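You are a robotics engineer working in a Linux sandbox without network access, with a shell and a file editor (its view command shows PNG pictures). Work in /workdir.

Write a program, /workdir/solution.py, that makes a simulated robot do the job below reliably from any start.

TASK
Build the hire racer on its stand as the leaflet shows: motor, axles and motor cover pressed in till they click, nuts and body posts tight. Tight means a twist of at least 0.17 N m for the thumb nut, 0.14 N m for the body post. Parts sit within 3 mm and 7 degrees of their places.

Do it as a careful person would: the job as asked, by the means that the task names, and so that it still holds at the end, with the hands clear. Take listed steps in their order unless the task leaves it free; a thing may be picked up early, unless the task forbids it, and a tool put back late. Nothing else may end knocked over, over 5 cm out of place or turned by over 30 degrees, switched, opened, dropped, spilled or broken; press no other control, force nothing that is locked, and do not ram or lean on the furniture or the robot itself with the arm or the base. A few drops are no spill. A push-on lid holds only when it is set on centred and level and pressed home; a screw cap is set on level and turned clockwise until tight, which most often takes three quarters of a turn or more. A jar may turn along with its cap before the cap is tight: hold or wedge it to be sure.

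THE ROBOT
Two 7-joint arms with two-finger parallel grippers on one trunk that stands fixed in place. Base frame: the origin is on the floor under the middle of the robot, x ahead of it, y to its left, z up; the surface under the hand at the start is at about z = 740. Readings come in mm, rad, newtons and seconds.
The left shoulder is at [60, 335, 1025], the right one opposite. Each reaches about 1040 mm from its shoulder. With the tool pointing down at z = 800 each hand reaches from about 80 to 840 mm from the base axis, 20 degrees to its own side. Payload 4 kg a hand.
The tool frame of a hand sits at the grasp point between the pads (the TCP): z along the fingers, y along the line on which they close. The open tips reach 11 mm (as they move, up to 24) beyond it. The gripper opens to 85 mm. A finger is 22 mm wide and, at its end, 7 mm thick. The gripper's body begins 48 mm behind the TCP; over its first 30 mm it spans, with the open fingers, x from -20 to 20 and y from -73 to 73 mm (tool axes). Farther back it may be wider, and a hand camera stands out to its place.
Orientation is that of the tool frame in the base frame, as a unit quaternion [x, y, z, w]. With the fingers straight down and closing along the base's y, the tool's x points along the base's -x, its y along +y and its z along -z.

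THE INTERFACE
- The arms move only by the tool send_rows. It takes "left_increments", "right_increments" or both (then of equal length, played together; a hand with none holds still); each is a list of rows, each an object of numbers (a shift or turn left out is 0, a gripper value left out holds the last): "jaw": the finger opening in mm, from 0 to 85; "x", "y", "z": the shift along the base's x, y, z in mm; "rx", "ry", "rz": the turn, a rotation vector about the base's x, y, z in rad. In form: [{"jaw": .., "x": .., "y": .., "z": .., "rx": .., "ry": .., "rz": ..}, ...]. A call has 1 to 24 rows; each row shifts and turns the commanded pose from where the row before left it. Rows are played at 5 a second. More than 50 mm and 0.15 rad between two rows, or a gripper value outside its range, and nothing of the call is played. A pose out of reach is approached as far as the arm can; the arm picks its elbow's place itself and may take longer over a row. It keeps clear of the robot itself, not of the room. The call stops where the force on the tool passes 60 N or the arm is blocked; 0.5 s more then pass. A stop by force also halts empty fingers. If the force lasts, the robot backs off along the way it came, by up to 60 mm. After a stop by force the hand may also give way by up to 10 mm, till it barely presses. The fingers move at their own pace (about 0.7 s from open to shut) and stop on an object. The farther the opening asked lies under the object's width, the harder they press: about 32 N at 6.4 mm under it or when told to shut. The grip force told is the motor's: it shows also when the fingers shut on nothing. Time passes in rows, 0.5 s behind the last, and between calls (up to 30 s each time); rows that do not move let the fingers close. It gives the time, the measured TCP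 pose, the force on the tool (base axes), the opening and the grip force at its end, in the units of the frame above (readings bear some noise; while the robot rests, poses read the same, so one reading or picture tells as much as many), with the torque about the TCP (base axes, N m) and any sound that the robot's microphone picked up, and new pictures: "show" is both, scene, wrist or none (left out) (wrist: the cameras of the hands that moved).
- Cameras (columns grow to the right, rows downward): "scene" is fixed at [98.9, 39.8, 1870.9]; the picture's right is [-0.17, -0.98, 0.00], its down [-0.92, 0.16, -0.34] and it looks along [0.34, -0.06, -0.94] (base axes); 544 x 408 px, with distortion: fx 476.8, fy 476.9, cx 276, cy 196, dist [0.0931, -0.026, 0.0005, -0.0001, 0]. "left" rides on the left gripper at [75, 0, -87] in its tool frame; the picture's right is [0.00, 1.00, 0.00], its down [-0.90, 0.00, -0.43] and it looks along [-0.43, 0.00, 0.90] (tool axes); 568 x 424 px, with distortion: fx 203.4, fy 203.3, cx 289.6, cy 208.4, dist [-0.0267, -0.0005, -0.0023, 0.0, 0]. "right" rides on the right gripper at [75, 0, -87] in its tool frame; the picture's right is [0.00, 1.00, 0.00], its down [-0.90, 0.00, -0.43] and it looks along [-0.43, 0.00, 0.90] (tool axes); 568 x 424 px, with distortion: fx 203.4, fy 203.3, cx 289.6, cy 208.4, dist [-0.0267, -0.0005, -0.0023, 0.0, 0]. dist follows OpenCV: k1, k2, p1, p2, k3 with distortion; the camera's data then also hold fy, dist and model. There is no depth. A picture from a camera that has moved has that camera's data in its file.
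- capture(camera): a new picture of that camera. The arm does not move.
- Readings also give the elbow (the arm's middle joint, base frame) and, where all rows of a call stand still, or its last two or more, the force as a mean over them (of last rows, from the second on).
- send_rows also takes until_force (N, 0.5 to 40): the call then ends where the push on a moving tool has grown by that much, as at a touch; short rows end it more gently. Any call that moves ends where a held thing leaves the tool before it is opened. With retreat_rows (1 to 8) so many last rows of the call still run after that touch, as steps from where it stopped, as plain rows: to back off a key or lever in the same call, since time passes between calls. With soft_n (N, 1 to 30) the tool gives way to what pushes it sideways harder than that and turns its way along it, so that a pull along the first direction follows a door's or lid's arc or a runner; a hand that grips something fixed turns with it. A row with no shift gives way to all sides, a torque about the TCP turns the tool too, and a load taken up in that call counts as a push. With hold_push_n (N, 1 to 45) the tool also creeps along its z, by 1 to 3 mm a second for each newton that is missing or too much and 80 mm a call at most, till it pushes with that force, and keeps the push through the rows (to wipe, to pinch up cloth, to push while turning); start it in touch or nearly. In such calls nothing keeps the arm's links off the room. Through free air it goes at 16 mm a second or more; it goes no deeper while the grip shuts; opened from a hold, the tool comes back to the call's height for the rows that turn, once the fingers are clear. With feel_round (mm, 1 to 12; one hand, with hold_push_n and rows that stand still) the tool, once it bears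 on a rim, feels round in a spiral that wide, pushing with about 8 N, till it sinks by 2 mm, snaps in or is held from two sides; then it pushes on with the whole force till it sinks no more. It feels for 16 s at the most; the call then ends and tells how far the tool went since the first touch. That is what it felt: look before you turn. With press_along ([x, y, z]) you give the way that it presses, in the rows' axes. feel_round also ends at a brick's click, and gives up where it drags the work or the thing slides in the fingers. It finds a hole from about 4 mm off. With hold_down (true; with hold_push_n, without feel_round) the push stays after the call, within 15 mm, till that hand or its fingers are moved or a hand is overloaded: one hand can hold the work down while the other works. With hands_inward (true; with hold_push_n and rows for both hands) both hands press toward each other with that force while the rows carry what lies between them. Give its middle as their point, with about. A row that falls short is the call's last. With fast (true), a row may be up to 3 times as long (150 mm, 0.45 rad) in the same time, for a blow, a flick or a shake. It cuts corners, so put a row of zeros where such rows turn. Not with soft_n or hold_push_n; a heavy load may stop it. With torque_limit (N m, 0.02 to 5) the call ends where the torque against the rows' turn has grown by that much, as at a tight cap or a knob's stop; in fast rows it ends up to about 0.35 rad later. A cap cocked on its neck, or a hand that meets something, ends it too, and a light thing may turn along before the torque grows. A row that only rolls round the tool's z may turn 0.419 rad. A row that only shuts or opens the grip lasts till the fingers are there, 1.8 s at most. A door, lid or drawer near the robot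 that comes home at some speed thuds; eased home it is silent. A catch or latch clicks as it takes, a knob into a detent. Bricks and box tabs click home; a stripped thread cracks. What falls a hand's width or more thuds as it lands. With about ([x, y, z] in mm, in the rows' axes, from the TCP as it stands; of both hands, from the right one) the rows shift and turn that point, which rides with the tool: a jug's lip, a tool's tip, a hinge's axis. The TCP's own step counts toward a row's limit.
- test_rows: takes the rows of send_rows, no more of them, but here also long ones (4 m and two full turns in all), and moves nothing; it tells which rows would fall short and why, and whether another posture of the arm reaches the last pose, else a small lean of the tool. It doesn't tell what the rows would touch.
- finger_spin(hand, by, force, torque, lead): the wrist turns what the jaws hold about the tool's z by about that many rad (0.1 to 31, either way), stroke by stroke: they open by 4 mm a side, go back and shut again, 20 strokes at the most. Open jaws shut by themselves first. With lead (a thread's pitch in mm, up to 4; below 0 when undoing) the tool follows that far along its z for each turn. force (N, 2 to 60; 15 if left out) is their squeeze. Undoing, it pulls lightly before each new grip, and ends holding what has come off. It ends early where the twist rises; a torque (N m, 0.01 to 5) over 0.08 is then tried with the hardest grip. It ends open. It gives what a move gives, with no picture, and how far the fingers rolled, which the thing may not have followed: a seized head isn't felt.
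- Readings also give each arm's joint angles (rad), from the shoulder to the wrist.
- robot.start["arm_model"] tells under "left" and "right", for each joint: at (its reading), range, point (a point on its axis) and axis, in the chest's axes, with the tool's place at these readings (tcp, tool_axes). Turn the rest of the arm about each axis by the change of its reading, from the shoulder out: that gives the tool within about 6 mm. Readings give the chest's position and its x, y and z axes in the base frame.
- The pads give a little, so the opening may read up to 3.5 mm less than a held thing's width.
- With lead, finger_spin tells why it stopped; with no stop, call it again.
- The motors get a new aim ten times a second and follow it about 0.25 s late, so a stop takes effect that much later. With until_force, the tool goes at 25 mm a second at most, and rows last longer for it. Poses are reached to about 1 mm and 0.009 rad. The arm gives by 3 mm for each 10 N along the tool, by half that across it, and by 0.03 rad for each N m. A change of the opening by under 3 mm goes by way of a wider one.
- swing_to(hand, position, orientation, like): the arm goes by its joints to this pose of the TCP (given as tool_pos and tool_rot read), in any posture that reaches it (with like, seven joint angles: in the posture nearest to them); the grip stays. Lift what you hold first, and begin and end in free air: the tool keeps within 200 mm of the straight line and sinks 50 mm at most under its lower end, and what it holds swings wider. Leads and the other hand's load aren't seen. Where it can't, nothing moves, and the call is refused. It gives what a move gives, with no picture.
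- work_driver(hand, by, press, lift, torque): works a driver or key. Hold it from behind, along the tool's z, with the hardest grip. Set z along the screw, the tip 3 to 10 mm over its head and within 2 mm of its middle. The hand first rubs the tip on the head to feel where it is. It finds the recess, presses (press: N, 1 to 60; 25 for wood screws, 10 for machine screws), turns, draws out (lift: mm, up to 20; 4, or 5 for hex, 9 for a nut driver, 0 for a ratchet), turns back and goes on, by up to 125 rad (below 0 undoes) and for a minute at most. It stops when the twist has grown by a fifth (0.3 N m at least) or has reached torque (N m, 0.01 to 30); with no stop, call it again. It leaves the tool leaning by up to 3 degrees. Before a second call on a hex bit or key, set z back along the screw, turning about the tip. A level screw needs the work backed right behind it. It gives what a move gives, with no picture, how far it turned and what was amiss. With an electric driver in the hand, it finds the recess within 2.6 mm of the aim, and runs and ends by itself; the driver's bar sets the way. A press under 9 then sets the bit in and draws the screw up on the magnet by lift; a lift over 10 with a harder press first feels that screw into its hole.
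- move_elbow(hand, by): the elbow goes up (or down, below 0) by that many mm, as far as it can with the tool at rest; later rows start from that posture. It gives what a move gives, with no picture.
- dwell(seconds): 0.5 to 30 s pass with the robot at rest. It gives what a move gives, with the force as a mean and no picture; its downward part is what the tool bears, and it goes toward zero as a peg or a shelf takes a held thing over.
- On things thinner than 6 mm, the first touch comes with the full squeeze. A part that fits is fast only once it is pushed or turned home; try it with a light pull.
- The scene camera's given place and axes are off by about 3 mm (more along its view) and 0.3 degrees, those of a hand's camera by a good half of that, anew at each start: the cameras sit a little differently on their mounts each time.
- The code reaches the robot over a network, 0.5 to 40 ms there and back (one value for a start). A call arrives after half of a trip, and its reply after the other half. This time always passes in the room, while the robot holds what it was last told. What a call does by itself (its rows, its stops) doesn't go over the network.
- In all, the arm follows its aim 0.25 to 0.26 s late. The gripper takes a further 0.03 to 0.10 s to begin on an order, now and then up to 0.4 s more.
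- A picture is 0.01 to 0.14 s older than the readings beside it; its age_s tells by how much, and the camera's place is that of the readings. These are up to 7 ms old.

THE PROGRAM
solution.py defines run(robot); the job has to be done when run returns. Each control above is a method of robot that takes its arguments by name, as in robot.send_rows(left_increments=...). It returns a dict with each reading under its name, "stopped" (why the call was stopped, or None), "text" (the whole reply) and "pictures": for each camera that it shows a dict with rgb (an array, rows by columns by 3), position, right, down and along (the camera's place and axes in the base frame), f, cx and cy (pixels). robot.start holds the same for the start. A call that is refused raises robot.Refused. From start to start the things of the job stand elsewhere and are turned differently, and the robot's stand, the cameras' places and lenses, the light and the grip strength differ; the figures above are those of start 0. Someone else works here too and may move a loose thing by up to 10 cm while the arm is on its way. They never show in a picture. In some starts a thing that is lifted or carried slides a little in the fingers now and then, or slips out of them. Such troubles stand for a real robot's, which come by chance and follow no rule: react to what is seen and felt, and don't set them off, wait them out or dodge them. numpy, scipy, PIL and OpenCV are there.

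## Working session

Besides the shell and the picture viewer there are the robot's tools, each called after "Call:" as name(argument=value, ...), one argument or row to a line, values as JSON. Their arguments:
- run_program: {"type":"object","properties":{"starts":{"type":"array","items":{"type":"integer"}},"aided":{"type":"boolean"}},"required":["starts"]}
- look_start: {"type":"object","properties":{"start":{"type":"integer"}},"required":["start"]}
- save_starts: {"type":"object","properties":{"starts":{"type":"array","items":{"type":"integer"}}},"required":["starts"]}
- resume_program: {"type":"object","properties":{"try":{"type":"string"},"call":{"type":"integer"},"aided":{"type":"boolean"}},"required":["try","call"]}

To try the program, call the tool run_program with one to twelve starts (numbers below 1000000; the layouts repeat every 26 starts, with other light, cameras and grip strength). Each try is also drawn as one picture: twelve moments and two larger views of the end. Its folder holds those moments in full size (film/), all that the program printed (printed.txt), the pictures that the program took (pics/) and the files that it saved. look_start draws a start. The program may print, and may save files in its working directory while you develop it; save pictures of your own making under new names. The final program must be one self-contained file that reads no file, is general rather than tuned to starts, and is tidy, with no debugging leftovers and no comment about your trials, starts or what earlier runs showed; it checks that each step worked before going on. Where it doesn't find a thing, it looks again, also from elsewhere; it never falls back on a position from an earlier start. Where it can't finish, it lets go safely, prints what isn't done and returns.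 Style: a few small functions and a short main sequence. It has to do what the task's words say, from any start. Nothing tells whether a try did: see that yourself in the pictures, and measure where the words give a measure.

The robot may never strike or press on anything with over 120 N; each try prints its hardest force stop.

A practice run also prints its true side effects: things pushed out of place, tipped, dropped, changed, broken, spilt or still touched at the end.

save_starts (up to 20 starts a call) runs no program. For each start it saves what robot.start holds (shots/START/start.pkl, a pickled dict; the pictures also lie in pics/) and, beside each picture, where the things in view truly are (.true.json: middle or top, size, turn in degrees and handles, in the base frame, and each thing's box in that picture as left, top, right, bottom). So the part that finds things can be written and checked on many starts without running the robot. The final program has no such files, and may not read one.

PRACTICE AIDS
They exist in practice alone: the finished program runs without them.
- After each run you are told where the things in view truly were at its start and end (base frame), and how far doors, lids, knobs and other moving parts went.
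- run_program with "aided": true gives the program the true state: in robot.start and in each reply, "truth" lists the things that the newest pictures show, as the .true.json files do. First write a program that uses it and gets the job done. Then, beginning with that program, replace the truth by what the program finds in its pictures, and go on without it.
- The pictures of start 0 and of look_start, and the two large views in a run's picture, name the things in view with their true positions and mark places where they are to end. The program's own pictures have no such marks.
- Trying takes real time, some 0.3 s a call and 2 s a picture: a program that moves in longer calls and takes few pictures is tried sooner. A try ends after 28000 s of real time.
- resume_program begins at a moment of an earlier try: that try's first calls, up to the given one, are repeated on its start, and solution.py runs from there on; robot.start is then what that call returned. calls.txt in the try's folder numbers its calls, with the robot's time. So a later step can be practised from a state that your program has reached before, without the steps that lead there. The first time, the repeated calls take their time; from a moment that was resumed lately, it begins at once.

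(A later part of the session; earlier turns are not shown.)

```bash
cd /workdir && cat src/50_bench.py src/35_fallen.py
```

```text
# ---------------------------------------------------------------- the bench: what is where, and ways between

class Thing:
    """A loose part, its place on the car, and where it was last seen. sure is false once it has to be sought again."""

    def __init__(self, part):
        self.part, self.at, self.sure = part, None, False
        self.place = next(step[2] for step in STEPS if step[1] is part)


def lowered(hand, stops, target, load, scene):
    """The way through the stops in short steps, as low as there is room: what slips from the fingers hasn't far to fall."""
    def floor(at):
        below = shifted(at, -10 * UP)
        free = lowest(moved(below, load)) > TABLE + 28 and hand.reaches(below) and clearance(moved(below, load), scene, 16) >= 16
        return floor(below) if free else at[2, 3]

    poses = stops[:1] + [at for a, b in zip(stops, stops[1:]) for at in hand.path(a, b, 20)[1:]]
    floors, index = np.array([floor(at) for at in poses]), np.arange(len(poses))
    floors[[0, -1]] = np.maximum(floors[[0, -1]], (hand.at[2, 3], target[2, 3]))
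    floors = np.max(floors - 20 * np.maximum(0, np.abs(index - index[:, None]) - 1), 1)
    return [shifted(at, UP * min(0, z - at[2, 3])) for at, z in zip(poses, floors)]


class Bench:
    """Both hands and all that is known of the table. built lists (shape, pose in car axes)."""

    def __init__(self, robot):
        self.hands = [Hand(robot, side) for side in ("left", "right")]
        self.hand = self.hands[0]
        self.things = [Thing(part) for part in KIT]
        self.car = self.table = self.leaflet = None
        self.fixed, self.strangers, self.built = [], [], []

    def racer(self):
        return [(CHASSIS, self.car)] + moved(self.car, self.built)

    def scene(self, but=None):
        loose = [(thing.part.shape, thing.at) for thing in self.things if thing.sure and thing is not but]
        return [(LEAFLET, self.leaflet)] + self.fixed + self.strangers + self.racer() + loose

    def room(self, bodies, but=None, most=15.0):
        """The gap between these (shape, pose) and all else, the table too."""
        return clearance(bodies, self.scene(but), min(most, lowest(bodies) - TABLE + 2))

    def use(self, hand):
        """One hand works at a time; the other waits at its side."""
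        if hand is not self.hand:
            self.travel(self.hand, self.hand.home)
            self.hand = hand

    def travel(self, hand, target, jaw=None):
        """Go up, across and down, by the lowest way that keeps clear of everything."""
        self.use(hand)
        if apart(hand.at, target) < 6 and jaw is None:
            return hand.settle(target)
        if not self.gets_there(hand, target, jaw) or hand.twisted():
            hand.untwist()
            if not self.gets_there(hand, target, jaw):
                hand.missed.append(hand.span(target))
                raise Trouble(f"the {hand.side} hand can't reach that far")

    def gets_there(self, hand, target, jaw):
        load = hand.fingers(max(hand.width, jaw or 0))
        if hand.hold:
            part = hand.hold.thing.part
            load += [(part.shape, hand.hold.at)] + [(part.shape, hand.hold.at @ pose(-AERIAL_SLIDE * UP))] * (part is AERIAL)
        scene = self.scene() + [body for other in self.hands if other is not hand for body in moved(other.at, other.fingers())]
        far = np.linalg.norm((target - hand.at)[:2, 3]) > 100
        stops = self.route(hand, target, load, scene, (75, 100, 135, 180, 290) if far else (25, 50, 75, 100, 135, 180))
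        legs = [[stop] for stop in stops]
        if hand.hold and far and len(stops) > 1:
            poses = lowered(hand, stops, target, load, scene)
            legs = [poses[:1], poses[1:]]
        for index, leg in enumerate(legs + [[target]]):
            if index == 1 or apart(hand.at, leg[-1]) > 3:
                was = hand.at
                stopped = hand.go(leg[0], jaw=jaw if index == 1 else None, onward=leg[1:])
                if "blocked" in (stopped or ""):
                    hand.missed.append(hand.span(hand.at))
                    hand.go(towards(hand.at, was, 40 / max(40, apart(hand.at, was))), 15)
                if stopped:
                    raise Trouble(f"the {hand.side} hand didn't get through: {stopped}")
                if apart(hand.at, leg[-1]) > 20:
                    return False
        return True

    def route(self, hand, target, load, scene, heights):
        """The corners of a level way from above the hand to above the target, if need be in front of the leaflet."""
        def inner(at, behind):
            near = 330 + WRIST_LENGTH * np.hypot(*at[:2, 2])
            return shifted(at, EX * (np.clip(at[0, 3], near, self.leaflet[0, 3] + behind) - at[0, 3]))

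        best, best_gap = None, 3.0
        for height, behind in itertools.product(heights, (None, 0, -120)):
            ends = [hand.within_reach(shifted(at, UP * max(0, TABLE + height - lowest(moved(at, load))))) for at in (hand.at, target)]
            stops = [ends[0], *(inner(at, behind) for at in ends if behind is not None), ends[1]]
            gap_ = 14.0
            for at in (at for a, b in zip(stops, stops[1:]) for at in hand.path(a, b, 20)):
                gap_ = clearance(moved(at, load), scene, gap_ if hand.reaches(at) else min(gap_, 4))
                if gap_ <= best_gap:
                    break
            if gap_ > best_gap:
                best, best_gap = [stops[0]] + [b for a, b in zip(stops, stops[1:]) if apart(a, b) > 0.1], gap_
            if best_gap >= 14:
                break
        if best is None:
            raise Trouble(f"the {hand.side} hand finds no free way")
        return best

    def view_from(self, hand, at):
        """A picture from this pose, or from as much higher as it takes to keep clear."""
        while self.room(moved(hand.within_reach(at), hand.fingers())) < 15:
            at = shifted(at, UP * 15)
        self.travel(hand, hand.within_reach(at))
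        return hand.look()

    def free_places(self, part, near):
        """Places on the table with room round them, the nearest first."""
        spots = np.mgrid[200:800:25, -500:501:25].reshape(2, -1).T
        inside = (spots @ self.table.normals[:-2, :2].T - self.table.offsets[:-2]).max(1) < -35 - part.shape.radius / 2
        spots = spots[inside & (spots[:, 0] < self.leaflet[0, 3] - 100)]
        for spot in sorted(spots, key=lambda spot: sum(np.linalg.norm(spot - at[:2, 3]) ** 2 for at in near)):
            yield shifted(ways_to_lie(part)[0], (*spot, 0))


def survey(hand, wrist):
    """Picture the hand's half of the table from above."""
    views = []
    for x, y in ((400, 420), (400, 150), (650, 150), (650, 420)):
        hand.go(hand.upright((x, y * hand.sign, 1040), wrist))
        views.append(hand.look())
    hand.go(hand.home)
    return views


def find_fixtures(bench, views):
    """Find the leaflet, the stand with the chassis, the table, and the rack with the aerial in it."""
    chart = Chart(views, (120, -780), (1150, 780))
    bench.leaflet = find_leaflet(chart)
    chart.explain([(LEAFLET, bench.leaflet)])
    car = chart.locate(JIG, ways_to_lie(JIG)[:1])
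    if car is None:
        raise Trouble("the stand wasn't found")
    bench.table = chart.table_round(car[:3, 3])
    for hand in bench.hands:
        hand.table_side = max(hand.table_side, *(hand.sign * bench.table.corners[:, 1]))
    chart.blank_outside(bench.table)
    chart.explain([(JIG.shape, car)])
    rack = chart.locate(RACK, ways_to_lie(RACK)[:1])
    if rack is None:
        raise Trouble("the rack wasn't found")
    rack = max((rack, spun(rack, HALF)),
               key=lambda at: refine(chart.best_views(AERIAL.shape, at @ SOCKET), AERIAL, at @ SOCKET, [(RACK.shape, at)])[1])
    bench.car, bench.fixed, bench.strangers = car, [(STAND, car), (RACK.shape, rack)], [(AERIAL.shape, rack @ SOCKET)]


def take_stock(bench, views):
    """Find all loose parts, and whatever else stands on the table."""
    chart = Chart(views, bench.table.low[:2], bench.table.high[:2])
    chart.blank_outside(bench.table)
    chart.known += bench.fixed
    chart.explain([(LEAFLET, bench.leaflet)] + bench.racer())
    for thing in bench.things:
        at = chart.locate(thing.part, ways_to_lie(thing.part), [bench.fixed[1][1] @ SOCKET] * (thing.part is AERIAL))
        thing.sure = at is not None
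        if thing.sure:
            thing.at = at
            chart.explain([(thing.part.shape, at)])
    chart.explain(bench.fixed)
    bench.strangers = chart.strangers()


def calibrate(bench, hand, earlier):
    """Find how the camera sits on the hand, and the chassis with it, from four sides; correct its earlier views."""
    along = np.sign((hand.shoulder - bench.car[:3, 3]) @ bench.car[:3, 0])
    views = [bench.view_from(hand, hand.upright(apply(bench.car, (along * x, 0, 125)), wrist) @ pose((-35, 0, 0)))
             for x, wrist in ((110, 2.3), (20, 0.8), (100, -0.8), (20, -2.3))]
    for reaches in ((5, 3, 2, 1.5), (1.5, 1.5)):
        car, share = fit(views, CHASSIS, bench.car, (5, 5, 0, 0, 0, 0.05), bench.fixed, reaches,
                         mount_slack=(2, 2, 2, 0.005, 0.005, 0.005))
        if share < 0.3:
            raise Trouble("the chassis doesn't show as expected")
        bench.car, hand.mount = car, inverse(views[0].tool) @ views[0].at
    for view in earlier:
        view.at = view.tool @ hand.mount
    return earlier + views


def look_round(bench, thing):
    """Find a part round where it was: from high up, and then from close by, to see which way up it lies."""
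    views, thing.sure = [], False
    for wrists in ((-2, 0, 2), (2.3, 0.8, -0.8, -2.3)):
        x, y, z = apply(thing.at, thing.part.shape.middle)
        hand = min(bench.hands, key=lambda hand: hand.stretch(hand.upright((x, y, z))) - 100 * (hand is bench.hand))
        bench.travel(hand, hand.at, jaw=85)
        point, back = ((x, y, z + 50), 15) if views else ((x, y, TABLE + 170), 0)
        views += [bench.view_from(hand, hand.upright(point, wrist) @ pose(back * EX)) for wrist in wrists]
        at = find_fallen(views, thing.part, thing.at, bench.scene(thing), bench.table)
        if at is None:
            break
        thing.at, thing.sure = at, True


def seek(bench, thing):
    """Look for a part round where it was, and then over the whole table."""
    if thing.at is not None:
        look_round(bench, thing)
    for wrist in (0.0, 2.7):
        if not thing.sure:
            bench.travel(bench.hand, bench.hand.home, jaw=85)
            take_stock(bench, [view for hand in bench.hands for view in survey(hand, wrist)])
            if thing.sure:
                look_round(bench, thing)
    if not thing.sure:
        raise Trouble(f"the {thing.part.name} wasn't found")


# ---------------------------------------------------------------- finding a part that has fallen

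def skin(shape, count=160):
    """Points spread evenly over the shape, with their normals and the indices of their solids."""
    points = np.random.default_rng(0).uniform(shape.low - 1, shape.high + 1, (20000, 3))
    heights = [points @ solid.normals.T - solid.offsets for solid in shape.solids]
    outside = np.array([height.max(1) for height in heights])
    kept = np.flatnonzero(np.abs(outside.min(0)) < 0.5)[:count]
    solids = outside[:, kept].argmin(0)
    return points[kept], np.array([shape.solids[k].normals[heights[k][i].argmax()] for i, k in zip(kept, solids)]), solids


class Sighting:
    """For each pixel, how much more it looks like each solid of a part than like what is known to be there."""

    def __init__(self, views, shape, scene, table):
        self.views, self.shape, self.depths, self.evidence = views, shape, [], []
        self.points, self.normals, self.solids = skin(shape)
        for view in views:
            depth, colour = view.render(scene + [(table, np.eye(4))])
            known = np.max([likeness(view.tones, np.roll(colour, shift, (0, 1))) for shift in itertools.product((-2, 0, 2), repeat=2)], 0)
            shown = np.isfinite(depth) & ~view.covered(view.cover + scene[:1])
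            self.depths.append(depth)
            self.evidence.append(shown * np.log([(likeness(view.tones, 0.9 * solid.colour) + 0.1) / (known + 0.1) for solid in shape.solids]))

    def look_up(self, index, points, solids):
        """The evidence at these points in one picture; none where they are hidden."""
        view = self.views[index]
        pixels = view.project(points.reshape(-1, 3)).reshape(*points.shape[:-1], 2)
        shown = view.holds(pixels)
        columns, rows = np.moveaxis(np.int32(pixels * shown[..., None] + 0.5), -1, 0)
        shown &= np.linalg.norm(points - view.at[:3, 3], axis=-1) < self.depths[index][rows, columns] + 3
        return shown * self.evidence[index][solids, rows, columns]

    def scores(self, middles, turns):
        """The evidence summed over the part's outline, for many poses."""
        points = middles[:, None] + (self.points - self.shape.middle) @ turns.transpose(0, 2, 1)
        normals = self.normals @ turns.transpose(0, 2, 1)
        return sum((self.look_up(index, points, self.solids) * np.maximum(0, (normals * unit(view.at[:3, 3] - points)).sum(2))).mean(1)
                   for index, view in enumerate(self.views))

    def score(self, at):
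        return self.scores(apply(at, self.shape.middle)[None], at[None, :3, :3])[0]

    def places(self, near, count):
        """Where the pictures agree best that there is something of the part's colours."""
        grid = np.moveaxis(np.mgrid[-220:221:4.0, -220:221:4.0, 2:100:6.0], 0, -1) + (*near[:2], TABLE)
        sights = np.array([np.max([self.look_up(index, grid, solid) for solid in set(self.solids)], 0) for index in range(len(self.views))])
        width = self.shape.radius / 12
        agreed = gaussian_filter(np.maximum(sights.mean(0) - 0.5 * sights.std(0), 0), (width, width, 1))
        peaks = np.flatnonzero(agreed == maximum_filter(agreed, 7))
        return grid.reshape(-1, 3)[peaks[np.argsort(-agreed.ravel()[peaks])[:count]]]

    def guesses(self, near):
        """Likely poses: many random turns at each place, the best of them bettered by random steps."""
        random = np.random.default_rng(0)
        middles = np.repeat(self.places(near, 5), 300, 0)
        turns = Rotation.random(len(middles), random).as_matrix()
        scores = self.scores(middles, turns)
        for count, size in zip(np.geomspace(500, 24, 24).astype(int), np.geomspace(1, 0.1, 24)):
            best = np.argsort(-scores)[:count]
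            tried = np.repeat(best, 1000 // count)
            new_middles = middles[tried] + random.normal(0, size * self.shape.radius / 5, (len(tried), 3))
            new_turns = Rotation.from_rotvec(random.normal(0, 0.25 * size, (len(tried), 3))).as_matrix() @ turns[tried]
            new_scores = self.scores(new_middles, new_turns)
            pick = new_scores.reshape(count, -1).argmax(1) + np.arange(count) * (1000 // count)
            better = new_scores[pick] > scores[best]
            middles, turns, scores = middles[best], turns[best], scores[best]
            middles[better], turns[better], scores[better] = new_middles[pick[better]], new_turns[pick[better]], new_scores[pick[better]]
        return [pose(middles[k], turns[k]) @ pose(-self.shape.middle) for k in np.argsort(-scores)]


def distinct(shape, poses):
    """The poses without those that nearly repeat an earlier one."""
    kept = []
    for at in poses:
        if all(np.abs(apply(at, shape.corners) - apply(other, shape.corners)).max() > shape.radius / 3 for other in kept):
            kept.append(at)
    return kept


def rolled(shape, at):
    """The shape at the same spot, turned by quarters about each of its axes."""
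    return [at @ pose(shape.middle, axis * quarters * HALF / 2) @ pose(-shape.middle) for axis in np.eye(3) for quarters in (1, 2, 3)]


def righted(part, at):
    """Of all the poses in which the part looks the same, the one that is nearest to its first way to lie."""
    if part in (MOTOR, REAR_AXLE):
        turn = EY * np.arctan2(at[2, 0], at[2, 2])
    elif part.period == ROUND:
        turn = UP * np.arctan2(-at[2, 1], -at[2, 0])
    else:
        turn = EX * HALF * (part in (FRONT_AXLE, BUMPER) and at[2, 2] < 0)
    return at @ pose(part.shape.middle, turn) @ pose(-part.shape.middle)


def label_shown(views, part, at):
    """Above 1 where the pictures show print on the top of a box at this pose, and far below where they show it bare."""
    corner = part.shape.solids[1].high.max(0)
    grid = np.c_[np.mgrid[-1:1:21j, -1:1:21j].reshape(2, -1).T, np.ones(441)]
    points, contrasts = apply(at, grid * (corner - (3, 3, 0))), []
    for view in views:
        pixels = view.project(points)
        hidden = not view.holds(pixels).all() or np.isfinite(cast(view.cover, view.at[:3, 3], view.rays(pixels))[0]).any()
        if unit(view.at[:3, 3] - points.mean(0)) @ at[:3, 2] > 0.35 and not hidden:
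            shade = np.log(view.sample(pixels[None])[0].mean(1) + 10)
            contrasts.append(np.std(shade - grid @ np.linalg.lstsq(grid, shade, rcond=None)[0]))
    return np.clip(np.median(contrasts or 0.06) / 0.08, 0.35, 1.3)


def find_fallen(views, part, near, scene, table):
    """The pose of a part that may lie any way up, on the table or on something else; or None. The leaflet heads the scene."""
    shape, sighting = part.shape, Sighting(views, part.shape, scene, table)
    chart = Chart(views, near[:2, 3] - 260, near[:2, 3] + 260)
    chart.blank_outside(table)
    chart.explain(scene[:1])

    def merit(found):
        at, share = found
        sunk = -clearance([(shape, at)], scene[1:], min(0, lowest([(shape, at)]) - TABLE))
        way_up = label_shown(views, part, at) if part in LABELLED else 1.15 if righted(part, at)[2, 2] > 0.7 else 1
        return max(0, share - 0.02 * sunk) ** 2 * sighting.score(at) * way_up

    def fitted(starts):
        return [fit(views, shape, at, (6, 6, 6, 0.25, 0.25, 0.25), scene, (7, 5, 3, 2, 1.5), pose(shape.middle)) for at in starts]

    rests = ways_to_lie(part) + [shifted(ways_to_lie(part)[0], UP * (DECK + 7))]
    lying = [at for guesses in chart.candidates(part, rests, [near]) for _, at in guesses]
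    found = fitted(distinct(shape, sighting.guesses(near[:3, 3]))[:8] + sorted(lying, key=sighting.score)[-8:])
    for _ in range(2):
        found += fitted(rolled(shape, max(found, key=merit)[0]))
    at, share = max((refine(views, part, righted(part, at), scene) for at, _ in sorted(found, key=merit)[-8:]), key=merit)
    return at if share > 0.35 and sighting.score(at) > 0.1 else None
```

```bash
cd /workdir && cat src/60_grasp.py
```

```text
# ---------------------------------------------------------------- picking up and putting down

Grasp = namedtuple("Grasp", "hand thing tool grip width opening end")
LEANS = np.radians([0, 12, -12, 22, -22, 30, -30, 38, -38, 45, -45, 58, -58])
COMPASS = np.array([(np.cos(angle), np.sin(angle), 0) for angle in np.arange(0, WHOLE, HALF / 6)])
DODGES = ((0, 0), (0, 3.8), (0.15, 0), (-0.15, 0), (0.27, 0), (-0.27, 0))


class Hold:
    """A thing in the fingers: their opening, its pose in the tool frame, and its outline as the camera saw it."""

    def __init__(self, thing, width, at, seen):
        self.thing, self.width, self.at, self.seen = thing, width, at, seen


def pinched(tool, at, grip, width):
    """Where a part at that pose lies in the tool frame once the fingers have centred it and set it square."""
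    shift, turn = gap(np.eye(4), inverse(tool @ pad(width)) @ at @ grip)
    return pad(width) @ pose(shift * (1, 0, 1), turn * (0, 1, 0)) @ inverse(grip)


def opening_at(bench, tool, width, thing):
    """The opening that leaves the fingers most room at this pose, and that room."""
    best = (width + 6, -np.inf)
    for margin in (8, 5.5, 3.5, 2.2):
        if best[1] < margin - 1:
            room = bench.room(moved(tool, [(gripper(round(width + 2 * margin)), np.eye(4))]), thing, margin - 1)
            best = max(best, (width + 2 * margin, room), key=lambda option: option[1])
    return best


def spare_pinches(part, at):
    """For a part that doesn't stand upright: across its whole size along each axis, above its middle."""
    if at[2, 2] > 0.9:
        return []
    if part is AERIAL:
        return [(ACROSS, 4.6, (0, 0, z)) for z in (85, 35, 12)]
    size = part.shape.high - part.shape.low
    point = np.clip(25 * at[2, :3], *np.outer((-1, 1), np.maximum(size / 2 - 7, 0)))
    return [(line, size @ line, part.shape.middle + point * (1 - line)) for line in np.eye(3) if size @ line < 73]


def pinches(thing, leaning):
    """Every way to take the thing: a first cost, the tool's pose, the pads' pose on the part and the width.

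    A leaning hand may also stay a little shy, or swerve: sideways on a round part, and by rolling on any other.
    The finger tips keep off the table, but they have to touch it for an aerial that lies there.
    """
    part = thing.part
    floor, most_sunk = (TABLE - 0.5, 10) if part is AERIAL else (TABLE + 2, 5)
    for rank, (closing, width, point) in enumerate(part.pinches + spare_pinches(part, thing.at)):
        yaws = np.arange(0, HALF, ROUND) if part.period == ROUND and not closing[2] else [0]
        for line in (sign * (thing.at @ pose(turn=UP * yaw))[:3, :3] @ closing for sign in SIDES for yaw in yaws):
            if abs(line[2]) > (0.3 if len(yaws) > 1 else 0.72):
                continue
            down = unit(line * line[2] - UP)
            steepest = pose(apply(thing.at, point), np.c_[np.cross(line, down), line, down])
            for lean, (swerve, shy) in itertools.product(LEANS, DODGES) if leaning else [(0, (0, 0))]:
                pads = steepest @ pose(turn=EY * lean)
                dodge = pose(EX * 22 * swerve) if part.period == ROUND else pose(turn=EX * swerve)
                tool = shifted(pads, UP * shy) @ dodge @ inverse(pad(width))
                sunk = floor - lowest(moved(tool, [(gripper(round(width)), np.eye(4))]))
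                if sunk < most_sunk:
                    cost = 1.5 * rank + 6 * np.arccos(min(1, -tool[2, 2])) + 20 * abs(swerve) + shy + 10 * max(0, abs(line[2]) - 0.3)
                    yield cost, shifted(tool, UP * max(0, sunk)), inverse(thing.at) @ pads, width


def room_to_leave(bench, tool, width, thing):
    """The room for the fingers at this pose, both while they hold the thing and once they have opened."""
    return min(opening_at(bench, tool, width, thing)[1], bench.room(moved(tool, [(gripper(round(width)), np.eye(4))]), thing, 3))


def end_cost(bench, hand, thing, held, width, end):
    """The cost of leaving a held thing at that pose."""
    tool = end @ inverse(held)
    strain = hand.strain(tool)
    if np.isinf(strain):
        return strain
    room = room_to_leave(bench, tool, width, thing)
    return np.inf if room < -1 else strain + max(0, 3 - room)


def holds_well(part, held, width):
    """Whether both pads, and nothing else of the fingers, meet a part that lies so in the tool frame."""
    x, z = np.mgrid[-10:11:2, -14:5:2].reshape(2, -1)
    pads = [apply(inverse(held) @ pad(width), np.c_[x, np.full(len(x), side * (width / 2 - 1.8)), z]) for side in SIDES]
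    return (all(part.shape.distance(points, 1) < 0 for points in pads)
            and clearance([(gripper(round(width + 3)), np.eye(4))], [(part.shape, held)], 1) >= 0)


def access(bench, thing, tool, grip, width):
    """The opening with which the fingers get round the thing at this pose, and the cost of a tight squeeze."""
    if not holds_well(thing.part, pinched(tool, thing.at, grip, width), width):
        return width, np.inf
    opening, room = opening_at(bench, tool, width, thing)
    fingers = [(gripper(round(opening)), np.eye(4))]
    free = (room >= 1 and all(bench.room(moved(tool @ pose((0, 0, -back)), fingers), thing, 1) >= 1 for back in (15, 30, 50))
            and bench.room(moved(tool, [(gripper(round(width)), np.eye(4))]), thing, 1) > -0.5
            and clearance(moved(tool, fingers), [(thing.part.shape, thing.at)], 0.5) >= 0)
    return opening, 1.5 * max(0, 5 - room) if free else np.inf


def plan_grasp(bench, thing, choices, leaning=False):
    """The easiest grasp from which the same hand can leave the thing at a pose from one of these lists, or None."""
    ways = list(pinches(thing, leaning))
    options = sorted(((way[0] + hand.strain(way[1]) + 2 * (hand is not bench.hand), index, hand)
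                      for index, way in enumerate(ways) for hand in bench.hands), key=lambda option: option[0])
    access_to = functools.cache(lambda index: access(bench, thing, *ways[index][1:]))
    best, best_cost = None, np.inf
    for ends in itertools.takewhile(lambda _: best is None, choices):
        for cost, index, hand in itertools.takewhile(lambda option: option[0] < best_cost, options):
            _, tool, grip, width = ways[index]
            held = pinched(tool, thing.at, grip, width)
            reached = sorted((end for end in ends if end[2, :3] @ held[2, :3] < -0.45 and np.isfinite(hand.strain(end @ inverse(held)))),
                             key=lambda end: abs(hand.wrist(end @ inverse(held)) - hand.wrist(tool)))
            opening, squeeze = access_to(index) if reached else (width, np.inf)
            for end in itertools.takewhile(lambda _: cost + squeeze < best_cost, reached[:6]):
                total = cost + squeeze + end_cost(bench, hand, thing, held, width, end)
                if total < best_cost - 0.5:
                    best, best_cost = Grasp(hand, thing, tool, grip, width, opening, end), total
    return best


def lies_true(thing):
    return thing.at[2, 2] > 0.9 and apart(flattened(thing.part, thing.at), thing.at) < 1


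def plan_direct(bench, thing):
    """A grasp that takes the thing straight to its seat: only from lying true, and with the hand upright; or None."""
    seats = [[spun(bench.car @ pose(thing.place), turn) for turn in np.arange(0, WHOLE, thing.part.period)]]
    if thing.part is AERIAL:
        return plan_grasp(bench, thing, seats) or plan_grasp(bench, thing, seats, leaning=True)
    return plan_grasp(bench, thing, seats) if lies_true(thing) else None


def good_places(bench, thing):
    """Lists of poses, each at one free place, from which the thing can go straight to its seat."""
    was, taken = thing.at, bench.scene(thing) + [(step[1].shape, bench.car @ pose(step[2])) for step in STEPS]
    for spot in bench.free_places(thing.part, [was, bench.car @ pose(thing.place)]):
        poses = []
        for at in (spun(spot, yaw_of(bench.car) + turn) for turn in np.arange(0, WHOLE, HALF / 4)):
            if clearance([(thing.part.shape, at)], taken, 32) >= 32:
                thing.at = at
                poses += [at] if (poses and thing.part in (NUT, POST)) or plan_direct(bench, thing) else []
                thing.at = was
        if poses:
            yield poses


def halfway_places(bench, thing):
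    """Lists of poses, each out in the open: so that the thing tips onto its foot, else on a side, else turned as it is."""
    def rights_itself(at):
        corners = apply(at, shape.corners)
        return (corners[corners[:, 2].argmin()] - corners.mean(0))[:2] @ unit(at[:2, 2]) > 3

    def crowding(spot):
        return np.linalg.norm(gap(spot, bench.car)[0]) / 8 - clearance([(NUT.shape, spot)], scene, 130)

    part, shape, scene = thing.part, thing.part.shape, bench.scene(thing)
    spots = sorted((spot for spot in bench.free_places(NUT, []) if apart(spot, pose(thing.at[:3, 3])) > 60), key=crowding)[:60:8]
    tipped = list(filter(rights_itself, (pose(turn=axis * np.radians(angle)) for axis in (EX, -EX, EY, -EY) for angle in (20, 45, 75))))
    if part is FRONT_AXLE:
        tipped = [pose(turn=EY * roll) for roll in (0.5, -0.5) if thing.at[2, 2] < 0.8]
    on_side = ways_to_lie(part)[1:-1] if thing.at[2, 2] < -0.3 else []
    if part.period == ROUND:
        on_side = [at @ pose(turn=UP * roll) for at in on_side for roll in np.arange(0, WHOLE, HALF / 4)]
    for rests in (tipped, on_side, [flattened(part, thing.at)]):
        rests = [shifted(at, UP * (TABLE - lowest([(shape, at)])) - apply(at, shape.middle) * (1, 1, 0)) for at in rests]
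        for spot in spots:
            poses = [level(*spot[:2, 3], 0, yaw) @ rest for rest in rests for yaw in np.arange(0, WHOLE, HALF / 4)]
            yield [at for at in poses if clearance([(shape, at)], scene, 25) >= 25]


def plan_aside(bench, thing):
    """A grasp, with the hand leaning if need be, that takes the thing to a better place or turns it more upright; or None."""
    places = itertools.chain(itertools.islice(good_places(bench, thing), 0, 30, 3), halfway_places(bench, thing))
    return plan_grasp(bench, thing, places, leaning=True)


def close_views(bench, hand, tool, count, jaw=None):
    """Pictures of what the fingers would hold at this pose."""
    offsets = [(-60, 20, -65), (-10, -20, -70), (-60, -20, -65), (-10, 20, -70), (25, 0, -80), (-30, 0, -120), (0, 0, -100), (0, 0, -150)]
    poses = [at for at in (tool @ pose(offset) for offset in offsets)
             if hand.reaches(at) and bench.room(moved(at, hand.fingers(jaw))) >= 12]
    views = []
    for at in poses[:count]:
        bench.travel(hand, at, jaw if not views else None)
        views.append(hand.look())
    return views


def confirm(bench, grasp):
    """Look at the thing from close by, and seek it if it doesn't show there. True if it is about where expected."""
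    thing, was = grasp.thing, grasp.thing.at
    views, others = close_views(bench, grasp.hand, grasp.tool, 2, grasp.opening), bench.scene(thing)
    turns = np.arange(0, thing.part.period, HALF / 2) if lies_true(thing) else [0]
    found = [refine(views, thing.part, spun(was, turn), others) for turn in turns]
    at, share = max(found, key=lambda option: option[1] + 0.03 * (option is found[0]))
    if share >= 0.42 and np.linalg.norm(gap(was, at)[0]) < 15:
        thing.at = at
        return True
    seek(bench, thing)
    return np.linalg.norm(gap(was, thing.at)[0]) < 15


def way_in(bench, tool, bodies, thing):
    """The nearest pose back along the fingers where these bodies on the tool stand free."""
    poses = [tool @ pose((0, 0, -back)) for back in (30, 45, 60, 75, 90)]
    return next((at for at in poses if bench.room(moved(at, bodies), thing, 8) >= 8), poses[-1])


def reach_in(bench, hand, tool, opening, thing=None):
    """Bring the open fingers gently down round something."""
    above = way_in(bench, tool, hand.fingers(opening), thing)
    bench.travel(hand, above, opening)
    hand.settle(above, 1.5)
    stopped = hand.go(tool, 5, until_force=5)
    if apart(hand.at, tool) > (4 if stopped else 10):
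        hand.go(above, 10)
        raise Trouble("the fingers met something on their way down")
    hand.settle(tool)


def way_out(bench, hand):
    """The level shift that frees a held part from under the chassis or from beside something else."""
    thing = hand.hold.thing
    bodies, scene = moved(hand.at, [(thing.part.shape, hand.hold.at)]), bench.scene(thing)

    def room(shift, heights):
        return min(clearance(moved(pose(shift + UP * height), bodies), scene, 3) for height in heights)

    shifts = [np.zeros(3)] + [way * length for length in (4, 8, 14, 22, 32, 45, 60) for way in COMPASS]
    tight = min(2, room(shifts[0], [3]) - 0.5)
    return next((shift for shift in shifts if room(shift, range(12, 60, 6)) >= 2.5 and room(shift / 2, [3]) >= tight
                 and room(shift, [3]) >= tight and bench.room(moved(shifted(hand.at, shift + 3 * UP), hand.fingers()), thing) > 0.5), shifts[0])


def pick_up(bench, grasp):
    hand, thing = grasp.hand, grasp.thing
    reach_in(bench, hand, grasp.tool, grasp.opening, thing)
    hand.jaw(0)
    if abs(hand.width - grasp.width) > 3.5:
        thing.sure = False
        raise Trouble(f"the fingers missed the {thing.part.name}")
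    view = hand.look()
    held = pinched(view.tool, thing.at, grasp.grip, grasp.width)
    hand.hold = Hold(thing, hand.width, held, as_seen(view, thing.part.shape, view.tool @ held, bench.scene(thing)))
    thing.sure = False
    shift = np.zeros(3) if thing.part is AERIAL else way_out(bench, hand)
    if shift.any():
        hand.go(shifted(hand.at, 3 * UP), 3)
        hand.go(shifted(hand.at, shift), 5, until_force=6)
    if hand.go(hand.within_reach(shifted(hand.at, 30 * UP)), 5, until_force=10):
        raise Trouble(f"the {thing.part.name} caught on something")


def follow_aerial(hold, view, pivot):
    """The aerial's sides show no slide, so go by where its green begins and ends."""
    def near_side(at, heights):
        return view.project(apply(view.tool @ at, np.outer(heights, UP)) + 2.3 * view.tool[:3, 0])

    def slid(step):
        return hold.at @ pivot @ pose(turn=EY * step[1] / 10) @ pose(UP * step[0] * 10) @ inverse(pivot)

    pixels = near_side(hold.at, np.arange(-60, 125, 0.25))
    red, green, blue = cv2.blur(view.sample(pixels + np.outer((-0.7, 0, 0.7), (1, 0))[:, None]).mean(0), (1, 5)).T
    surplus = green - np.maximum(red, blue)
    nearby = maximum_filter1d(surplus * (surplus > 0.3 * (green + 5)), 49)
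    rows = pixels[(nearby > 0) & (surplus > nearby / 2), 1]
    if not len(rows):
        raise Trouble("the aerial doesn't show in the fingers")

    def residuals(step):
        return near_side(slid(step), (0.5, 97))[:, 1] - rows[[0, -1]]

    if (np.abs(residuals((0, 0))) > (1.5, 4)).any():
        found = least_squares(residuals, (0, 0)).x
        if np.abs(found).max() > 5:
            raise Trouble("the aerial has shifted in the fingers")
        hold.at = slid(found)


def follow_slide(hold, view, others):
    """Compare the held part with its picture at the grip, and take up any slide or tipping between the pads."""
    at, pivot = view.tool @ hold.at, inverse(hold.at) @ pad(hold.width)
    if hold.thing.part is AERIAL:
        return follow_aerial(hold, view, pivot)

    def trial(slide, tip):
        start = at @ pivot @ pose(UP * slide, EY * tip) @ inverse(pivot)
        found, share = fit([view], hold.seen, start, (1.5, 0.3, 4, 0.005, 0.08, 0.005), others, (4, 2, 1.5), pivot)
        shift, turn = gap(np.eye(4), inverse(at @ pivot) @ found @ pivot)
        return share - 0.02 * np.linalg.norm((shift[0], shift[2] / (3 if shift[2] > 0 else 1), turn[1] * 20)), found

    still = fit([view], hold.seen, at, (0.1, 0.3, 0.1, 0.003, 0.001, 0.003), others, (1.5,), pivot)[1]
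    if still < 0.7:
        share, found = max((trial(*start) for start in itertools.product((0, 4, 8), (0, 0.1, -0.1, 0.22, -0.22))), key=lambda t: t[0])
        if max(share, still) < 0.3:
            raise Trouble(f"the {hold.thing.part.name} has shifted in the fingers")
        if share > still + 0.1:
            hold.at = inverse(view.tool) @ found


def let_go(bench, hand):
    """Open the fingers as far as there is room, and draw them back."""
    hold, hand.hold = hand.hold, None
    hand.jaw(min(85, opening_at(bench, hand.at, hand.width, hold and hold.thing)[0]))
    hand.go(hand.within_reach(hand.at @ pose((0, 0, -50))), 15)


def put_down(bench, hand, place):
    hold, thing = hand.hold, hand.hold.thing
    bench.travel(hand, shifted(place, 30 * UP) @ inverse(hold.at))
    try:
        follow_slide(hold, hand.look(), bench.scene())
    except Trouble:
        hand.hold = hold if hand.width > 1 else None
    tool = place @ inverse(hold.at)
    hand.go(shifted(tool, 15 * UP))
    hand.go(shifted(tool, -5 * UP), 2, until_force=4)
    thing.at = flattened(thing.part, hand.at @ hold.at)
    let_go(bench, hand)
    thing.sure = True


def set_aside(bench, thing):
    """Move a thing to a better place; one that was lying over has to be looked at afresh."""
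    grasp, upright = plan_aside(bench, thing), thing.at[2, 2] > 0.9
    if grasp:
        pick_up(bench, grasp)
        put_down(bench, grasp.hand, grasp.end)
        if not upright:
            seek(bench, thing)
    return grasp


def drag_out(bench, thing):
    """Draw a thing towards the open with the shut fingers pressed lightly on top of it."""
    shape, scene = thing.part.shape, bench.scene(thing)
    way = max(50 * COMPASS, key=lambda way: sum(clearance([(shape, shifted(thing.at, way * share))], scene, 40 * share) / share
                                                for share in (0.1, 0.3, 0.6, 1)))
    points, normals, _ = skin(shape)
    tops = sorted(apply(thing.at, points[normals @ thing.at[2, :3] > 0.85]),
                  key=lambda top: np.hypot(*(top - apply(thing.at, shape.middle))[:2]) / 4 - top[2])
    for top, hand, wrist in itertools.product(tops, bench.hands, (0, 0.8, -0.8, 1.6)):
        tool = hand.upright(top + UP * (pad(0)[2, 3] + 5), wrist)
        if all(hand.strain(at) < 5 and bench.room(moved(at, hand.fingers(0)), thing) > 2 for at in (tool, shifted(tool, way / 2))):
            bench.travel(hand, shifted(tool, 20 * UP), jaw=0)
            hand.go(shifted(tool, -4 * UP), 2, until_force=2)
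            hand.go(hand.within_reach(shifted(hand.at, way)), 5, hold_push_n=3)
            hand.go(hand.within_reach(shifted(hand.at, 40 * UP)), 10)
            return seek(bench, thing)
    raise Trouble(f"there is no way to take the {thing.part.name}")


def work_free(bench, thing):
    """For a thing that the fingers can't get round: look again, and then move a loose neighbour aside or drag it out."""
    def neighbours():
        return [other for other in bench.things if other.sure and other is not thing
                and clearance([(thing.part.shape, thing.at)], [(other.part.shape, other.at)], 35) < 35]

    for other in neighbours() + [thing]:
        seek(bench, other)
    if not plan_aside(bench, thing) and not any(set_aside(bench, other) for other in neighbours()):
        drag_out(bench, thing)


def ready_to_take(bench, thing, grasp):
    """True once the thing is seen to lie where this grasp expects it; without a grasp, it is worked free first."""
    return confirm(bench, grasp) if grasp else work_free(bench, thing)


def in_the_way(bench, thing, part, place):
    """Whether the part would meet the thing on its way into its seat, or shut it in once there."""
    room = clearance([(part.shape, bench.car @ pose(place))], [(thing.part.shape, thing.at)], 30)
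    if room < 8 or room >= 30:
        return room < 8
    bench.built.append((part.shape, pose(place)))
    grasp = plan_direct(bench, thing)
    bench.built.pop()
    return grasp is None or grasp.opening < grasp.width + 10


def make_room(bench, part, place):
    for thing in bench.things * 2:
        if thing.sure and thing.part is not part and in_the_way(bench, thing, part, place):
            if ready_to_take(bench, thing, plan_aside(bench, thing)):
                set_aside(bench, thing)


def fetch(bench, part, place):
    """Get such a part into a hand that can take it to its seat, by way of a better place if need be."""
    make_room(bench, part, place)
    things = [thing for thing in bench.things if thing.part is part]
    for thing in things:
        thing.place = place
    for _ in range(10):
        thing = min(things, key=lambda thing: (not thing.sure, not (thing.sure and plan_direct(bench, thing))))
        if not thing.sure:
            seek(bench, thing)
        elif ready_to_take(bench, thing, plan_direct(bench, thing) or plan_aside(bench, thing)):
            grasp = plan_direct(bench, thing)
            if grasp:
                pick_up(bench, grasp)
                return grasp.hand, pose(place, UP * (yaw_of(grasp.end) - yaw_of(bench.car)))
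            set_aside(bench, thing)
    raise Trouble(f"the {part.name} couldn't be fetched")
```

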